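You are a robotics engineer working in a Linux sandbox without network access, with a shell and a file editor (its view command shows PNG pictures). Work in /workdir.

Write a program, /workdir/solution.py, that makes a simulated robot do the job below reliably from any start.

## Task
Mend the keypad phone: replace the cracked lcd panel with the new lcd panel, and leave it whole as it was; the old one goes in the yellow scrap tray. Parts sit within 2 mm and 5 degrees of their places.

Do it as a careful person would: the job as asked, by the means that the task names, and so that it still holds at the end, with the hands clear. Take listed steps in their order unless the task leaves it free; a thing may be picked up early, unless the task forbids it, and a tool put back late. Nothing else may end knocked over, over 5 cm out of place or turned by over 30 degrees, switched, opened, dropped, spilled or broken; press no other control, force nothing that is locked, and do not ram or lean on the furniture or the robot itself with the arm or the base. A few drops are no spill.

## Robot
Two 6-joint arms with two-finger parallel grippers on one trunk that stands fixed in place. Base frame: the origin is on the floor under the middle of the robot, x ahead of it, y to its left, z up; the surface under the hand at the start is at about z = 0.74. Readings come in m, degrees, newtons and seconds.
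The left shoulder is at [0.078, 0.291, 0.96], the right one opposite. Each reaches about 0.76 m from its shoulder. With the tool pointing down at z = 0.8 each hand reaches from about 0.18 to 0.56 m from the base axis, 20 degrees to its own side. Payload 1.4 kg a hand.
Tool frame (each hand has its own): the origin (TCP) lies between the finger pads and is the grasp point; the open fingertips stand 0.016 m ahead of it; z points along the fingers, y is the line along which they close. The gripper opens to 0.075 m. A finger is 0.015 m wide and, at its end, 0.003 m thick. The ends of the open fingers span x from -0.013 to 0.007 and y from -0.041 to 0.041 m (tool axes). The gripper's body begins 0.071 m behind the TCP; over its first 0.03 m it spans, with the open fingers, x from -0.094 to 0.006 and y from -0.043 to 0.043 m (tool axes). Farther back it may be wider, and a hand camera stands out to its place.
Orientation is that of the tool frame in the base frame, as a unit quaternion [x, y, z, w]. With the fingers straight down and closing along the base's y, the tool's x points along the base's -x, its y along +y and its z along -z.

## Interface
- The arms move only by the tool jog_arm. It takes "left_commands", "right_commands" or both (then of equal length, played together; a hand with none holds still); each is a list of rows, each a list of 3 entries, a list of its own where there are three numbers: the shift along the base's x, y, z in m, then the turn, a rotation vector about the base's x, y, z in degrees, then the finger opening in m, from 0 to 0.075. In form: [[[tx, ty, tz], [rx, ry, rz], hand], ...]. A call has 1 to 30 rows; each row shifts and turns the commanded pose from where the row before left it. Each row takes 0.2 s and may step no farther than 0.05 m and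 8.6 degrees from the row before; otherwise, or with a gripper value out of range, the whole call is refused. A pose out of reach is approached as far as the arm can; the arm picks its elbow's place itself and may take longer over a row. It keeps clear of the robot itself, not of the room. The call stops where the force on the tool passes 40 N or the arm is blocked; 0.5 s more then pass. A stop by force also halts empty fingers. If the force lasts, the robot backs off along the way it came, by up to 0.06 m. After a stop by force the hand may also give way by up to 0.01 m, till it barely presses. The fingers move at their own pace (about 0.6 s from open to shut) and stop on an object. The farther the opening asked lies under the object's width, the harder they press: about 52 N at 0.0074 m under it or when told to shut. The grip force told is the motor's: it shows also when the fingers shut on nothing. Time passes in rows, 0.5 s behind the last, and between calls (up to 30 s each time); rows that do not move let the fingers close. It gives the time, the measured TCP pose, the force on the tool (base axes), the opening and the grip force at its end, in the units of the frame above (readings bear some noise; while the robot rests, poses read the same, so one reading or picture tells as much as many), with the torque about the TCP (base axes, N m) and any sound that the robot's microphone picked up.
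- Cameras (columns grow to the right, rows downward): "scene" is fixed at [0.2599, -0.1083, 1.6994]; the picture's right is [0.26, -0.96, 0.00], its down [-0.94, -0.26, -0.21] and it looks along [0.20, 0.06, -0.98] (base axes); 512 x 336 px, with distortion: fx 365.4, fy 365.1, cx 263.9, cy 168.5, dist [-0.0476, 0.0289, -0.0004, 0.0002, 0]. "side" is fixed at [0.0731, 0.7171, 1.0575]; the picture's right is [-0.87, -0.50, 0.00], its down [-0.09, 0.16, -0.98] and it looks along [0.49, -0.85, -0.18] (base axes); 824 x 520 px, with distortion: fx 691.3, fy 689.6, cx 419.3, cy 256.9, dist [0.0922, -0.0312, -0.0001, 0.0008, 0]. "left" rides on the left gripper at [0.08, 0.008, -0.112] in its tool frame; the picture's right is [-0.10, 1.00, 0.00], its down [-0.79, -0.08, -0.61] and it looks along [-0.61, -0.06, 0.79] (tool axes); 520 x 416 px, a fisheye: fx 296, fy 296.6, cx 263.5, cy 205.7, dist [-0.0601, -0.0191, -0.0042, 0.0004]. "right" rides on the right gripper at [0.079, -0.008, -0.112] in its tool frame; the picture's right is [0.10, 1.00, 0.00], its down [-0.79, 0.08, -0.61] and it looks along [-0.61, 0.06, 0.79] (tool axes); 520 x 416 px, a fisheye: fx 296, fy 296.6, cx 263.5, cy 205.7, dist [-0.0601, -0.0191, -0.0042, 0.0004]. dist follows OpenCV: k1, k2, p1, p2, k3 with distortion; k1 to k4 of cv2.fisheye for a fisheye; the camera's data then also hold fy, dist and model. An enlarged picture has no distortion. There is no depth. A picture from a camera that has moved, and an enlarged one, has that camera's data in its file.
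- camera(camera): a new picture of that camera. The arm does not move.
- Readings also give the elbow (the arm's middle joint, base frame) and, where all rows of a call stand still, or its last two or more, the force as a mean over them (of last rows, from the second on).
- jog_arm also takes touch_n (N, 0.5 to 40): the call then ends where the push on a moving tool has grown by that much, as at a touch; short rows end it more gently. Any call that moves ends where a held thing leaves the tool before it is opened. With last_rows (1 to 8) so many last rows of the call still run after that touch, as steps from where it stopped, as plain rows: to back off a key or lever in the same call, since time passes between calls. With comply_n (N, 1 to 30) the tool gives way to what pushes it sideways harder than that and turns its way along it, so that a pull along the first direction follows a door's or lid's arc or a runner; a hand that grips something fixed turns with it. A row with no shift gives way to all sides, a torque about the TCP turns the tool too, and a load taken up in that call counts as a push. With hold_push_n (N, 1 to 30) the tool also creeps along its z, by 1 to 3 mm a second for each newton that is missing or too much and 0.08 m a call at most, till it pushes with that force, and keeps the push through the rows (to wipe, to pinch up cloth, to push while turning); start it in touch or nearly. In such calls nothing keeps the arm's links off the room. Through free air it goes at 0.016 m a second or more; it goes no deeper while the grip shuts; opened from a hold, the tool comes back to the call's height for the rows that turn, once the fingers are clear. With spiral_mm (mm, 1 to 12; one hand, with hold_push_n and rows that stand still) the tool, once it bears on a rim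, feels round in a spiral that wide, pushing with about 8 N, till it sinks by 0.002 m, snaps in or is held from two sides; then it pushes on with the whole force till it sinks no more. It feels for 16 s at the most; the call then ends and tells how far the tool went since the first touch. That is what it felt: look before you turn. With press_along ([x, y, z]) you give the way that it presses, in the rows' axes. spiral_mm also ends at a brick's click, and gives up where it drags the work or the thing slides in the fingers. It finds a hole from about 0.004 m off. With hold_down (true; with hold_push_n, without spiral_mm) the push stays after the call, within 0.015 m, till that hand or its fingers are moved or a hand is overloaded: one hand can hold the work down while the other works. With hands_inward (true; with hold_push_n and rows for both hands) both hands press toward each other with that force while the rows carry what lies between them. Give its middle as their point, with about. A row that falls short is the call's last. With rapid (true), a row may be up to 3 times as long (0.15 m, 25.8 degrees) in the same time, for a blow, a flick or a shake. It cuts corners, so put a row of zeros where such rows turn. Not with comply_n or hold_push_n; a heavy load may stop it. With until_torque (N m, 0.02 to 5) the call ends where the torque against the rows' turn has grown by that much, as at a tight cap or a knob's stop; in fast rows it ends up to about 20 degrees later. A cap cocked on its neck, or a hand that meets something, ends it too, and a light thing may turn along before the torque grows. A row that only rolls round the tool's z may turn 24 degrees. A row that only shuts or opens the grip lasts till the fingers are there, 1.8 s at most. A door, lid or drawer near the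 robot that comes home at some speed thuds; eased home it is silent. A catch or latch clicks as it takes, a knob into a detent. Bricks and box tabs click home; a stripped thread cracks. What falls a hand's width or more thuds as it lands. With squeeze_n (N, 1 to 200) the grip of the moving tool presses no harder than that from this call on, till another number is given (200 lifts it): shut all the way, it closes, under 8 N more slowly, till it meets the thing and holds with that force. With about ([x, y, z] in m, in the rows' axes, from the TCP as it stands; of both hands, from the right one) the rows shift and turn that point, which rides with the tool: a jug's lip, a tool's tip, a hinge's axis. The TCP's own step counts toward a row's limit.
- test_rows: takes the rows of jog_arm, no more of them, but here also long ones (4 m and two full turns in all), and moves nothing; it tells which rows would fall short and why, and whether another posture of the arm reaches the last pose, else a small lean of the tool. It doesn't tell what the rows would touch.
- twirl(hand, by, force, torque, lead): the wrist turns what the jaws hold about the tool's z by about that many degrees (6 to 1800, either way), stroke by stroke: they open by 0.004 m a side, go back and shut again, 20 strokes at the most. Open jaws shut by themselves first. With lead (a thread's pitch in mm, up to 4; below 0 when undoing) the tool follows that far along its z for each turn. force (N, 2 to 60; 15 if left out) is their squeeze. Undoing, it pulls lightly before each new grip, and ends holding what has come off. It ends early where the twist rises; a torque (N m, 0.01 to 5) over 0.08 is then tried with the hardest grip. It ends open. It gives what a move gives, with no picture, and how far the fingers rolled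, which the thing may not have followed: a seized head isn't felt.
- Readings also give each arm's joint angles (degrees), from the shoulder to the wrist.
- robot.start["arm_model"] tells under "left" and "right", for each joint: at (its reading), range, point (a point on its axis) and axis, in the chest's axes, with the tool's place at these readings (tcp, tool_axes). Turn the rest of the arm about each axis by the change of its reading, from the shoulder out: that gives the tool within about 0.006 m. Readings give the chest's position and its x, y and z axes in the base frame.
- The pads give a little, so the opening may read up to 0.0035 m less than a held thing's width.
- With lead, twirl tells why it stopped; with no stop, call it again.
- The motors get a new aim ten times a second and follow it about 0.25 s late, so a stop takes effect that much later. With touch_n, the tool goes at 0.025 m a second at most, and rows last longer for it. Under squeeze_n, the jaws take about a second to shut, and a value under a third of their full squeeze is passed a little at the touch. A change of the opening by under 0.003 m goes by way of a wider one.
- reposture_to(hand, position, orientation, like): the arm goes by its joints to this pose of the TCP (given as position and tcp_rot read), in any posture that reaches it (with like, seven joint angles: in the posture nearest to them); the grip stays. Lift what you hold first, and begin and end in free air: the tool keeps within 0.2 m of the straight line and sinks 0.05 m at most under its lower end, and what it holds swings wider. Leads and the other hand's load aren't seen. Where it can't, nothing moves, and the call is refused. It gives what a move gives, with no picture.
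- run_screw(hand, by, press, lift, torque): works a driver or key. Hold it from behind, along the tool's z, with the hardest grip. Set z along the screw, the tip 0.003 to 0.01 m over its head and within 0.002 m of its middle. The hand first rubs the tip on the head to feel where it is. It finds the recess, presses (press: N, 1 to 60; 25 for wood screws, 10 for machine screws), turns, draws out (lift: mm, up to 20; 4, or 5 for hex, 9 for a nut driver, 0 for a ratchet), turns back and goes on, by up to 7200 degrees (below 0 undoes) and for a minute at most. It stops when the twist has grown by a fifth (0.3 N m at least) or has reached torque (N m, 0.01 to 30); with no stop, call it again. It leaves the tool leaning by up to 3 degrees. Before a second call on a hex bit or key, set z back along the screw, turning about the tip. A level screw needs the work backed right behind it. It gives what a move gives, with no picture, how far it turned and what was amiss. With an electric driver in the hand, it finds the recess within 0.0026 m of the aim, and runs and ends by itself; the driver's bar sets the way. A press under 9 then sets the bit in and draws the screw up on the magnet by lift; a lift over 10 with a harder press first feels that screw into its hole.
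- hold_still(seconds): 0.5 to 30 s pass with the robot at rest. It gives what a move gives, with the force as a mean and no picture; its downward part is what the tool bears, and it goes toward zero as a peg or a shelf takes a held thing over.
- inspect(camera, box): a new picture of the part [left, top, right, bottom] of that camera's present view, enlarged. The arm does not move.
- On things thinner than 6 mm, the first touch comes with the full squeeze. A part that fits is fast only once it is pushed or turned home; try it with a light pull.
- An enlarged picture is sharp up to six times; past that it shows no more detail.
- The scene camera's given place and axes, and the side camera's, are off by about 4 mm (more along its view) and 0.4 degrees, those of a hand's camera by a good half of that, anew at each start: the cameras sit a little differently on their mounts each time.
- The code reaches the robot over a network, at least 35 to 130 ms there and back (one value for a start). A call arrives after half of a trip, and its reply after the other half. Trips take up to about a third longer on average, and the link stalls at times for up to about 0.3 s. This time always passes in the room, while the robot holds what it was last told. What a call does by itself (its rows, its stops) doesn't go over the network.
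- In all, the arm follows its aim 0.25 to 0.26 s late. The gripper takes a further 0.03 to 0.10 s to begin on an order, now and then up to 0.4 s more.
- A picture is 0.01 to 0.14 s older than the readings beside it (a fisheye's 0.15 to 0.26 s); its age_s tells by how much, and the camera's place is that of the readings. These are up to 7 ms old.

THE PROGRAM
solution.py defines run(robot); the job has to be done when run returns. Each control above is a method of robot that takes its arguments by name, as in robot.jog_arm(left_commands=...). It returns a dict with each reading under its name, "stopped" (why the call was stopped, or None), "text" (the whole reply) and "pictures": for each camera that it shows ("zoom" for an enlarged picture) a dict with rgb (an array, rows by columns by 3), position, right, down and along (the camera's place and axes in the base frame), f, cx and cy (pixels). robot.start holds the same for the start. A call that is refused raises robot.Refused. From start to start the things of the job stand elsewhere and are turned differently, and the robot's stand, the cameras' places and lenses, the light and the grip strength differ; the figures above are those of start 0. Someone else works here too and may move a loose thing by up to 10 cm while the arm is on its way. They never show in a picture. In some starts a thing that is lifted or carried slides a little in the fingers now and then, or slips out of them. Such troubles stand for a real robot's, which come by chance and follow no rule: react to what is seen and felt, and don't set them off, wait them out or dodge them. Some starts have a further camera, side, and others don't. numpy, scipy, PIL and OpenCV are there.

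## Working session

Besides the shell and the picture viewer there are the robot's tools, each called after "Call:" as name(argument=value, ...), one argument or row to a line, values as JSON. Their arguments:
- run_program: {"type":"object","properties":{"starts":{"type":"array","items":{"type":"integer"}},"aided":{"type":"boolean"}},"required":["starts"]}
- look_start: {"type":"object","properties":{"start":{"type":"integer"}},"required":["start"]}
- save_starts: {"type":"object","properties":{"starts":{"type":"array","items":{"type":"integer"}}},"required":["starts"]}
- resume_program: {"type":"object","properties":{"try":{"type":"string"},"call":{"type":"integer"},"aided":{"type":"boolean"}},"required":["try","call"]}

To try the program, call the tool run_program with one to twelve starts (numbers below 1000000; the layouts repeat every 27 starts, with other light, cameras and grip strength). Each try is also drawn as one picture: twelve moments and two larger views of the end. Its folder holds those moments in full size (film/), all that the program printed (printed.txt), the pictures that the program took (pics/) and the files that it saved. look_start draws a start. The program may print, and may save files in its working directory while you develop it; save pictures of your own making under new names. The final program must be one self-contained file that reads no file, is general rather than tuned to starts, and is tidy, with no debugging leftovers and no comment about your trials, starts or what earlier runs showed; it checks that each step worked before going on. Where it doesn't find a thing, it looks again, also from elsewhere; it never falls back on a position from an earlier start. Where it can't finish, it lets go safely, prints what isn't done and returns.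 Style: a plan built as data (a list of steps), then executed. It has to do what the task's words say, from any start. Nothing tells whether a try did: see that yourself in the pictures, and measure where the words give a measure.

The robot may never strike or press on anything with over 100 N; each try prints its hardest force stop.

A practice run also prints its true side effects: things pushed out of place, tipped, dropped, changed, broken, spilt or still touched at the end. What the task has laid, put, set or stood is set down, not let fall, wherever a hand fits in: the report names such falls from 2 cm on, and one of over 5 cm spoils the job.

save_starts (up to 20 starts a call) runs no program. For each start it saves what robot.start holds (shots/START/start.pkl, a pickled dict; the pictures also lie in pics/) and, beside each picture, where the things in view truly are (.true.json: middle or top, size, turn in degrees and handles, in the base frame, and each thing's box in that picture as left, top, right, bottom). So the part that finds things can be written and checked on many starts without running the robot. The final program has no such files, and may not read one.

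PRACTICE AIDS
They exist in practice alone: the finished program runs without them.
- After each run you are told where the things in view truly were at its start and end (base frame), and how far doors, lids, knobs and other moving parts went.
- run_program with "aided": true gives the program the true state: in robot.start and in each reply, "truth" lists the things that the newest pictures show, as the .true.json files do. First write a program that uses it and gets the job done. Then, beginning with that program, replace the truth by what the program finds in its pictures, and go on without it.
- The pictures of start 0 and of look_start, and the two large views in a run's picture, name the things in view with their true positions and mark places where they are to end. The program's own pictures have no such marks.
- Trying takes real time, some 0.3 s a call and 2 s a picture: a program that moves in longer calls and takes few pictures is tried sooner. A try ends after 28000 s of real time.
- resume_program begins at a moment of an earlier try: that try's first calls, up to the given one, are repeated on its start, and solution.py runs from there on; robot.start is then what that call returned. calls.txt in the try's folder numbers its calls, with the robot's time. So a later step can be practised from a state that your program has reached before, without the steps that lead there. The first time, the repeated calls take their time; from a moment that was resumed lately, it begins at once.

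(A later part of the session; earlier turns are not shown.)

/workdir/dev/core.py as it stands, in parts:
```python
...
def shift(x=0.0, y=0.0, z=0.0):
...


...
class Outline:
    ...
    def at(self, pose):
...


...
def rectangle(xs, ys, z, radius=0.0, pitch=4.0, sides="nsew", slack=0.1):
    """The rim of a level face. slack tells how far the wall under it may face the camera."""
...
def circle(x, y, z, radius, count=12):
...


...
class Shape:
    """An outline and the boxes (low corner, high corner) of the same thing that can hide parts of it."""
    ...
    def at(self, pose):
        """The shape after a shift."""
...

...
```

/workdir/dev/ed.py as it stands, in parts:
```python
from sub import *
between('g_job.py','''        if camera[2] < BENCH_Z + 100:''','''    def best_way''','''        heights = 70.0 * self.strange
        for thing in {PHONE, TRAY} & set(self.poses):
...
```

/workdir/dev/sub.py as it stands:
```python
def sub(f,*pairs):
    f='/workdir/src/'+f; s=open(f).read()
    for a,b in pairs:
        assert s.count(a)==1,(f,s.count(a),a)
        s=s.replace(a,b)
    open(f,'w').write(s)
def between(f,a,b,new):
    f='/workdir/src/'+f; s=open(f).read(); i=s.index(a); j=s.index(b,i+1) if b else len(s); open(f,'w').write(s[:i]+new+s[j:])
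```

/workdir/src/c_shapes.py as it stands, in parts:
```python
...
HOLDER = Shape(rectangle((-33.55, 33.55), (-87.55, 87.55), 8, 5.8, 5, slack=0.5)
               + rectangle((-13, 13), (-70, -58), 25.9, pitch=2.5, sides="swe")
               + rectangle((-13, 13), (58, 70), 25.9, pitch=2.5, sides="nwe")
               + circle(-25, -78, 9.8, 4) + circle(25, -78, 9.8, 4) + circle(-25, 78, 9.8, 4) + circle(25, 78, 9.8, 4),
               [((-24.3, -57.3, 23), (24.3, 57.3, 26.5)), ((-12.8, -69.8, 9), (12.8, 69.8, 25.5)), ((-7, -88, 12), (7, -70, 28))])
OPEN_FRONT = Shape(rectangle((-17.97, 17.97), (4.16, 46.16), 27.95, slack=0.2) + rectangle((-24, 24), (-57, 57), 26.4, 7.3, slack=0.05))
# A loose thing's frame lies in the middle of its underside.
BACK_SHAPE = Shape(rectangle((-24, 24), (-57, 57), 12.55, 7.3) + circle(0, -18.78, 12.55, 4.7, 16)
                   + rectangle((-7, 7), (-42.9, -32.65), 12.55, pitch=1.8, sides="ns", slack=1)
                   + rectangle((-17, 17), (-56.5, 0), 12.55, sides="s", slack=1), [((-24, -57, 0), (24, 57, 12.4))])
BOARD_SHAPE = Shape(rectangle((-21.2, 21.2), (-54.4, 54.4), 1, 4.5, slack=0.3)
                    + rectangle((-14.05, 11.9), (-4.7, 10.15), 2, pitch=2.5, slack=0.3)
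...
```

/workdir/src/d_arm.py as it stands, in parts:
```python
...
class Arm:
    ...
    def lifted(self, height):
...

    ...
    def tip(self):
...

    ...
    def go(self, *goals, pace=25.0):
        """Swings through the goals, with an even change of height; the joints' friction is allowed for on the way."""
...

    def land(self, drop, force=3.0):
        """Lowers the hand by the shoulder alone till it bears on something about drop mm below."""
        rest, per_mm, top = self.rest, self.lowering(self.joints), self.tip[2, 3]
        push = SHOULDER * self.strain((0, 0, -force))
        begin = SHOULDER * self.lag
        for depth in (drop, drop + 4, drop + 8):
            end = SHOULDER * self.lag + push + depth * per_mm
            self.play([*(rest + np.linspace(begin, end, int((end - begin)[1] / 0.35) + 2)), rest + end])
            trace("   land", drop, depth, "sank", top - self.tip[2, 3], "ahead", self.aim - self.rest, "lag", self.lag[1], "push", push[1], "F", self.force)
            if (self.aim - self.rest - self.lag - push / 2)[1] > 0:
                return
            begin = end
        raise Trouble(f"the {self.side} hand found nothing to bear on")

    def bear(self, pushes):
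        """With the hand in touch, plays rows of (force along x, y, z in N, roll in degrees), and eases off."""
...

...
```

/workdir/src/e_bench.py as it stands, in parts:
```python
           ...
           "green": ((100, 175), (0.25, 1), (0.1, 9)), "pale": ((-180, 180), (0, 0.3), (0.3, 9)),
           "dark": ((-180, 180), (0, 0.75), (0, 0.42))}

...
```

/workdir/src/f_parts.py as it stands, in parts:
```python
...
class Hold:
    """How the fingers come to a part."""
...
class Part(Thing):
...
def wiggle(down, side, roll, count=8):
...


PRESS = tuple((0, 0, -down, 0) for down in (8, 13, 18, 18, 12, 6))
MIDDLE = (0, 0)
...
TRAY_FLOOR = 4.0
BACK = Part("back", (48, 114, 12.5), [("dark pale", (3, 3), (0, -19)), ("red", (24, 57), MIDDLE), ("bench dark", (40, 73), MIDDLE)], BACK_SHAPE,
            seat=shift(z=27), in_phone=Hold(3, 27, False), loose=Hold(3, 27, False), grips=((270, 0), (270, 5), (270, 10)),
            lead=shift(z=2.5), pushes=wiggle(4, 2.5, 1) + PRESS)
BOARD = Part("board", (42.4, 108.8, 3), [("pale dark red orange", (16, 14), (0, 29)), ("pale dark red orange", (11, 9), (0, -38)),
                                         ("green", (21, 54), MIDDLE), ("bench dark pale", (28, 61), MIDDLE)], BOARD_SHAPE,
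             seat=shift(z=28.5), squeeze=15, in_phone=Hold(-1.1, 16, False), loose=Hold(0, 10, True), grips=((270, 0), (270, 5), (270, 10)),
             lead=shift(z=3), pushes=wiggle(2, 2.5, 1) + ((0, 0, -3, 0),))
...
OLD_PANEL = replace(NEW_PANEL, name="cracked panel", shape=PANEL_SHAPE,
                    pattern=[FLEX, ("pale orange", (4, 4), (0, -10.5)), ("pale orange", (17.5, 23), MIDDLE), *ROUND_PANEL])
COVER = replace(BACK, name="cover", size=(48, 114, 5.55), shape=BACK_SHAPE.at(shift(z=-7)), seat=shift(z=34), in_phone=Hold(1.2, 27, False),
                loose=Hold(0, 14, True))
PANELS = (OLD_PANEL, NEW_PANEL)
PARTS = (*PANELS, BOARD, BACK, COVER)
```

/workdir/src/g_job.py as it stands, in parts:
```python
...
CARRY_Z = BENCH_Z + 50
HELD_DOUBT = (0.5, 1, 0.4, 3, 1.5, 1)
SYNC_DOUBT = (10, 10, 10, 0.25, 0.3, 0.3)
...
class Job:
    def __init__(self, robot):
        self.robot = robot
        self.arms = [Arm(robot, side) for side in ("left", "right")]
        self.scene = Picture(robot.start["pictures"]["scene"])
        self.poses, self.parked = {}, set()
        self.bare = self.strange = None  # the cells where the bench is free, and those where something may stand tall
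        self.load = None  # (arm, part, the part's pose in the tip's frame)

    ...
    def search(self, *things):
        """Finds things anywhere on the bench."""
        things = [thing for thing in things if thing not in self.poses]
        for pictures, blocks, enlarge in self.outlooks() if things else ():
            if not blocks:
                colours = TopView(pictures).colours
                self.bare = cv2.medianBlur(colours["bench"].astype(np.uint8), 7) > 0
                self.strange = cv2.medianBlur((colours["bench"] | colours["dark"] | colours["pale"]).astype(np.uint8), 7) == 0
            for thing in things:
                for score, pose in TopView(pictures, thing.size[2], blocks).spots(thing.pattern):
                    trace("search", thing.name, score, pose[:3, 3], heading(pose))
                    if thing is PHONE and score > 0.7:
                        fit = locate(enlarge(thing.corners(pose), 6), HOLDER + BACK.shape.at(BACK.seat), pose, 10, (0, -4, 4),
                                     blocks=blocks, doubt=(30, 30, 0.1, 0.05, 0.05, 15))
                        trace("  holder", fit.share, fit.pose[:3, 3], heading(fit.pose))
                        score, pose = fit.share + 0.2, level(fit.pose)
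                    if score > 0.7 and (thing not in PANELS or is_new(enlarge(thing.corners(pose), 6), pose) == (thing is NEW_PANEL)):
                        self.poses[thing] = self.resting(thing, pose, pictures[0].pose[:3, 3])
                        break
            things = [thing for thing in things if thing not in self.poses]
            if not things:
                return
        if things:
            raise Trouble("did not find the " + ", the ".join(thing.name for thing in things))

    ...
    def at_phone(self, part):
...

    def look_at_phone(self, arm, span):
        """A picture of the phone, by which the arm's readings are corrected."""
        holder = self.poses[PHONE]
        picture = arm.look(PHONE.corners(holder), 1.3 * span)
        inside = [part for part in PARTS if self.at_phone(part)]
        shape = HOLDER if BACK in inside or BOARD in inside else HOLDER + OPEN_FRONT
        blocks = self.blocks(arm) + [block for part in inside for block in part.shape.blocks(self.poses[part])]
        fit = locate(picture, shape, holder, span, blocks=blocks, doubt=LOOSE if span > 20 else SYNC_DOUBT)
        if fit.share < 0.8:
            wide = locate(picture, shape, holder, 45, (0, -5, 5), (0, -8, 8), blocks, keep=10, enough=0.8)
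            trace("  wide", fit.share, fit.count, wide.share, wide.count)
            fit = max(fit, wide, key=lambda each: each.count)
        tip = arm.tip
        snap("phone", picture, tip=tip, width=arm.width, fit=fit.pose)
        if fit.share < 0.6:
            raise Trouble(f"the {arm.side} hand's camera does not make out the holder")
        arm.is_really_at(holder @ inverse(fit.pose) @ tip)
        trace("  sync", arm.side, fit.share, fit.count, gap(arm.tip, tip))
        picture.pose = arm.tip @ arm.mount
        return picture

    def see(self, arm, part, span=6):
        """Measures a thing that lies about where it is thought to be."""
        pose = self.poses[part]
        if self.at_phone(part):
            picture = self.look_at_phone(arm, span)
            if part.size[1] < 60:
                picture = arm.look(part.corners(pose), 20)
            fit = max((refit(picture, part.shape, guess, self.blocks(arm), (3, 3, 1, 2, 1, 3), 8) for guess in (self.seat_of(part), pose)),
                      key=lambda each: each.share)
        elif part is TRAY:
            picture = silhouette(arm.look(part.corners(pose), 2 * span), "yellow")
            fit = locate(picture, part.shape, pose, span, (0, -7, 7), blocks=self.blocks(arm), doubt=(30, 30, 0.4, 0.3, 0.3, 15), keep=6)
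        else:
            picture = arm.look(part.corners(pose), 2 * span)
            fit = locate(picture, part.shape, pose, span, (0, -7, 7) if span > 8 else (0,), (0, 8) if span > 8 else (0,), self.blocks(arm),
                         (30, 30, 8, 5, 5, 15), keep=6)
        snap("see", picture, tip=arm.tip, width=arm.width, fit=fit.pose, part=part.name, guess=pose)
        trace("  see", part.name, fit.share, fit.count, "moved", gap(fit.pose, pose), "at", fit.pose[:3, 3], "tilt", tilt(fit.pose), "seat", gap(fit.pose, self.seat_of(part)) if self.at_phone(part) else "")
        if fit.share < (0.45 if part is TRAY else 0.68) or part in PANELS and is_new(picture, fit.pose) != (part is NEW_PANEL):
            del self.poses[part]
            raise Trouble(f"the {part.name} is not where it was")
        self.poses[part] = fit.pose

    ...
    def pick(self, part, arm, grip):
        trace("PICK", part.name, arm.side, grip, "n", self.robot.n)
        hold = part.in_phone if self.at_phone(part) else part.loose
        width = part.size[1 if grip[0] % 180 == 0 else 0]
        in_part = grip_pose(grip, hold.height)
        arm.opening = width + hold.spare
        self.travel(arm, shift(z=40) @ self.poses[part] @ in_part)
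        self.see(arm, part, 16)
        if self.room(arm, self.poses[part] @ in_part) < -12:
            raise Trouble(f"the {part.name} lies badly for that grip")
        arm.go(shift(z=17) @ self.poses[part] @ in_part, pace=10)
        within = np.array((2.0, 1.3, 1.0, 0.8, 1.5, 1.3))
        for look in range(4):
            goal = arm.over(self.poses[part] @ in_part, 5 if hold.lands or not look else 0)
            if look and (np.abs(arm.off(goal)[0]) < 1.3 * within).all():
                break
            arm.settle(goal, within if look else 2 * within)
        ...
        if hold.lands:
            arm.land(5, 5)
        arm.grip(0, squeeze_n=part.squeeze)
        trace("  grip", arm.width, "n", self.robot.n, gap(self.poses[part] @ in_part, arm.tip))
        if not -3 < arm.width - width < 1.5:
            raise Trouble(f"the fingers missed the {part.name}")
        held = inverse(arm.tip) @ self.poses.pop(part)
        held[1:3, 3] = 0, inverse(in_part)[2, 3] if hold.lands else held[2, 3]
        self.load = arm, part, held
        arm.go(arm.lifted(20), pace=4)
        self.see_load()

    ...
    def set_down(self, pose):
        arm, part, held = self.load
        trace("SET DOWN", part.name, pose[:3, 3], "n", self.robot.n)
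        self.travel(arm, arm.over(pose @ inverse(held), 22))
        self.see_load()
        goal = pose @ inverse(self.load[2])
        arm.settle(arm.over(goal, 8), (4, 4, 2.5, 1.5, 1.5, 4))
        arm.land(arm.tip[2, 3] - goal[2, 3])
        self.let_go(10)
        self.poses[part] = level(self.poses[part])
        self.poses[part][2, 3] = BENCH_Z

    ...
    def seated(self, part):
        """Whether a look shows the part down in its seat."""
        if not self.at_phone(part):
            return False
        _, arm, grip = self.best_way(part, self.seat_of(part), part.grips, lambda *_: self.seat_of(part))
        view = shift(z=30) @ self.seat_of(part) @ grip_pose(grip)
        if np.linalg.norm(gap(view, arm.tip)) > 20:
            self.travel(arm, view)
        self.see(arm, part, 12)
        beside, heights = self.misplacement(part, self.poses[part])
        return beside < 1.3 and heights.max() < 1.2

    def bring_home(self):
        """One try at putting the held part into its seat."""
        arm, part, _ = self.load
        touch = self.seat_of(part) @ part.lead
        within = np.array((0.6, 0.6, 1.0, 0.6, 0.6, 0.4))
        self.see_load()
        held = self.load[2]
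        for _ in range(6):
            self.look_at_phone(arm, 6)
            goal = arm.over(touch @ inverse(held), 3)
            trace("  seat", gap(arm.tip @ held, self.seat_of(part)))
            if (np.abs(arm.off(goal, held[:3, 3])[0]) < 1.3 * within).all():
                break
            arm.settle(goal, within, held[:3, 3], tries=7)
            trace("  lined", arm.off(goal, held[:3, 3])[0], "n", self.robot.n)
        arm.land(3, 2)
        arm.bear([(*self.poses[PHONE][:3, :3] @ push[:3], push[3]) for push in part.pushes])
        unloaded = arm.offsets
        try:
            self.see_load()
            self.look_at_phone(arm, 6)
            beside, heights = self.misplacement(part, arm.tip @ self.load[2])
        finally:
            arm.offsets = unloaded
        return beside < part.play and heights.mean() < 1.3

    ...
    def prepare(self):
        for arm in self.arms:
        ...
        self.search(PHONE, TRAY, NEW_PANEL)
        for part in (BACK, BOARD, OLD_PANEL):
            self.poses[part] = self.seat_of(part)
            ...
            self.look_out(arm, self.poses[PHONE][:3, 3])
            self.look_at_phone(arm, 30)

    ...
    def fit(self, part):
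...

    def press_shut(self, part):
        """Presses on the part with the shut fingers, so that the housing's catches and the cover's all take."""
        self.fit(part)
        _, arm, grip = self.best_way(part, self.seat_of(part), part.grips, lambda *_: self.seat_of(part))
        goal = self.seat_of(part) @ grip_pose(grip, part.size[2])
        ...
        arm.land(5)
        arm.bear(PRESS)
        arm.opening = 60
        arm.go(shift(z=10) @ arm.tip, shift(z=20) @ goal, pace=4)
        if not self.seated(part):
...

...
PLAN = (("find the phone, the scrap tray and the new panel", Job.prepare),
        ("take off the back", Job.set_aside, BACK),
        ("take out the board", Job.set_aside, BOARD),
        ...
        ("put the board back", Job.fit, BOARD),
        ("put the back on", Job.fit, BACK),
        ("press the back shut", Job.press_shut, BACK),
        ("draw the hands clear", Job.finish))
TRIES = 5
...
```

```bash
cd /workdir/dev && python3 - <<'E'
from sub import *
between('c_shapes.py','BACK_SHAPE =','BOARD_SHAPE =','''COVER_SHAPE = Shape(rectangle((-24, 24), (-57, 57), 5.55, 7.3) + circle(0, -18.78, 5.55, 4.7, 16)
                    + rectangle((-7, 7), (-42.9, -32.65), 5.55, pitch=1.8, sides="ns", slack=1)
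                    + rectangle((-17, 17), (-56.5, 0), 5.55, sides="s", slack=1), [((-24, -57, 0), (24, 57, 5.4))])
HOUSING_SHAPE = Shape(rectangle((-24, 24), (-57, 57), 7.2, 7.3) + rectangle((-21.7, 21.7), (-55, -7.4), 11.2, 5.2, sides="nwe")
                      + circle(0, -18.95, 11.2, 2.96) + rectangle((-17.05, 17.05), (-1.9, 46.2), 11, pitch=3, slack=1)
                      + rectangle((-18.7, 18.7), (46.3, 55.3), 10.1, pitch=3, sides="n"),
                      [((-23.8, -56.8, 0), (23.8, 56.8, 7)), ((-21.5, -54.8, 6), (21.5, -7.7, 10.9)), ((-16.8, -8, 6), (16.8, 54, 10))])
''')
between('f_parts.py','BACK = Part(','BOARD = Part(','''OVER_PHONE = ((270, 0), (270, 5), (270, 10))
COVER = Part("cover", (48, 114, 5.55), [("dark pale", (3, 3), (0, -19)), ("red", (24, 57), MIDDLE), ("bench dark", (40, 73), MIDDLE)], COVER_SHAPE,
             seat=shift(z=34), in_phone=Hold(1.4, 27, False), loose=Hold(0, 14, True), grips=OVER_PHONE,
             lead=shift(z=2.5), pushes=wiggle(4, 2.5, 1) + PRESS)
HOUSING = replace(COVER, name="rear housing", size=(48, 114, 11.2), shape=HOUSING_SHAPE, seat=shift(z=27), in_phone=Hold(1.7, 27, False),
                  pattern=[("white", (16, 22), (0, 22)), ("grey", (24, 57), MIDDLE), ("bench", (40, 73), MIDDLE)])
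''')
sub('f_parts.py',('grips=((270, 0), (270, 5), (270, 10)),\n             lead=shift(z=3)','grips=OVER_PHONE,\n             lead=shift(z=3)'))
between('f_parts.py','COVER = replace(BACK','PANELS =','')
sub('f_parts.py',('PARTS = (*PANELS, BOARD, BACK, COVER)','PARTS = (*PANELS, BOARD, HOUSING, COVER)'))
sub('e_bench.py',('"dark": ((-180, 180), (0, 0.75), (0, 0.42))}','"white": ((-180, 180), (0, 0.3), (0.6, 9)), "grey": ((-180, 180), (0, 0.35), (0, 0.6)),\n           "dark": ((-180, 180), (0, 0.75), (0, 0.42))}'))
sub('d_arm.py',('def land(self, drop, force=3.0):','def land(self, drop, force=3.0, beyond=8):'),('for depth in (drop, drop + 4, drop + 8):','for depth in drop + np.arange(0, beyond + 1, 4):'))
sub('g_job.py',('HOLDER + BACK.shape.at(BACK.seat), pose','WHOLE_PHONE, pose'),
('HELD_DOUBT = ','WHOLE_PHONE = HOLDER + COVER.shape.at(COVER.seat)\nHELD_DOUBT = '),
('''    def look_at_phone(self, arm, span):''','''    def look_at_phone(self, arm, span, shape=None):'''),
('''        shape = HOLDER if BACK in inside or BOARD in inside else HOLDER + OPEN_FRONT
''','''        shape = shape or (HOLDER if set(inside) - set(PANELS) else HOLDER + OPEN_FRONT)
'''),
('for part in (BACK, BOARD, OLD_PANEL):','for part in (COVER, HOUSING, BOARD, OLD_PANEL):'),
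('self.look_at_phone(arm, 30)','self.look_at_phone(arm, 40, WHOLE_PHONE)'),
('''(0, -7, 7) if span > 8 else (0,), (0, 8) if span > 8 else (0,)''','''(0, -7, 7) if span > 8 else (0,), (0, 8, -8) if span > 8 else (0,)'''),
('''        self.see(arm, part, 16)
''','''        self.see(arm, part, 16 if self.at_phone(part) else 25)
'''),
('''        arm.land(arm.tip[2, 3] - goal[2, 3])
''','''        arm.land(arm.tip[2, 3] - goal[2, 3], beyond=20)
'''),
('''        self.load = arm, part, held
        arm.go(arm.lifted(20), pace=4)''','''        self.load, arm.heard = (arm, part, held), ""
        self.fast.discard(part)
        arm.go(arm.lifted(20), pace=4)'''),
('self.poses, self.parked = {}, set()','self.poses, self.parked, self.fast = {}, set(), set()'),
('''        return beside < 1.3 and heights.max() < 1.2
''','''        return max(beside, heights.max()) < (2.0 if part in self.fast else 1.3)
'''),
('''        unloaded = arm.offsets
''','''        if self.has_caught(arm, part):
            return True
        unloaded = arm.offsets
'''),
('''    def bring_home(self):''','''    def has_caught(self, arm, part):
        """Whether the part's catches were heard to take."""
        if arm.heard.rfind("snap") > arm.heard.rfind("pop"):
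            self.fast.add(part)
        return part in self.fast

    def bring_home(self):'''),
('''        """Presses on the part with the shut fingers, so that the housing's catches and the cover's all take."""
        self.fit(part)
''','''        """Fits a part with catches; if they were not heard to take, presses on it with the shut fingers."""
        self.fit(part)
        if part in self.fast:
            return
'''),
('''        arm.bear(PRESS)
        arm.opening = 60''','''        arm.bear(PRESS)
        self.has_caught(arm, part)
        arm.opening = 60'''),
('''("take off the back", Job.set_aside, BACK),''','''("take off the cover", Job.set_aside, COVER),
        ("take off the rear housing", Job.set_aside, HOUSING),'''),
('''        ("put the back on", Job.fit, BACK),
        ("press the back shut", Job.press_shut, BACK),
''','''        ("snap the rear housing on", Job.snap_on, HOUSING),
        ("snap the cover on", Job.snap_on, COVER),
'''),('def press_shut(self, part):','def snap_on(self, part):'))
E
cd .. && grep -n BACK src/*.py; ./mk.sh dev/ehead.py dev/all.py
```

```text
(no output)
```

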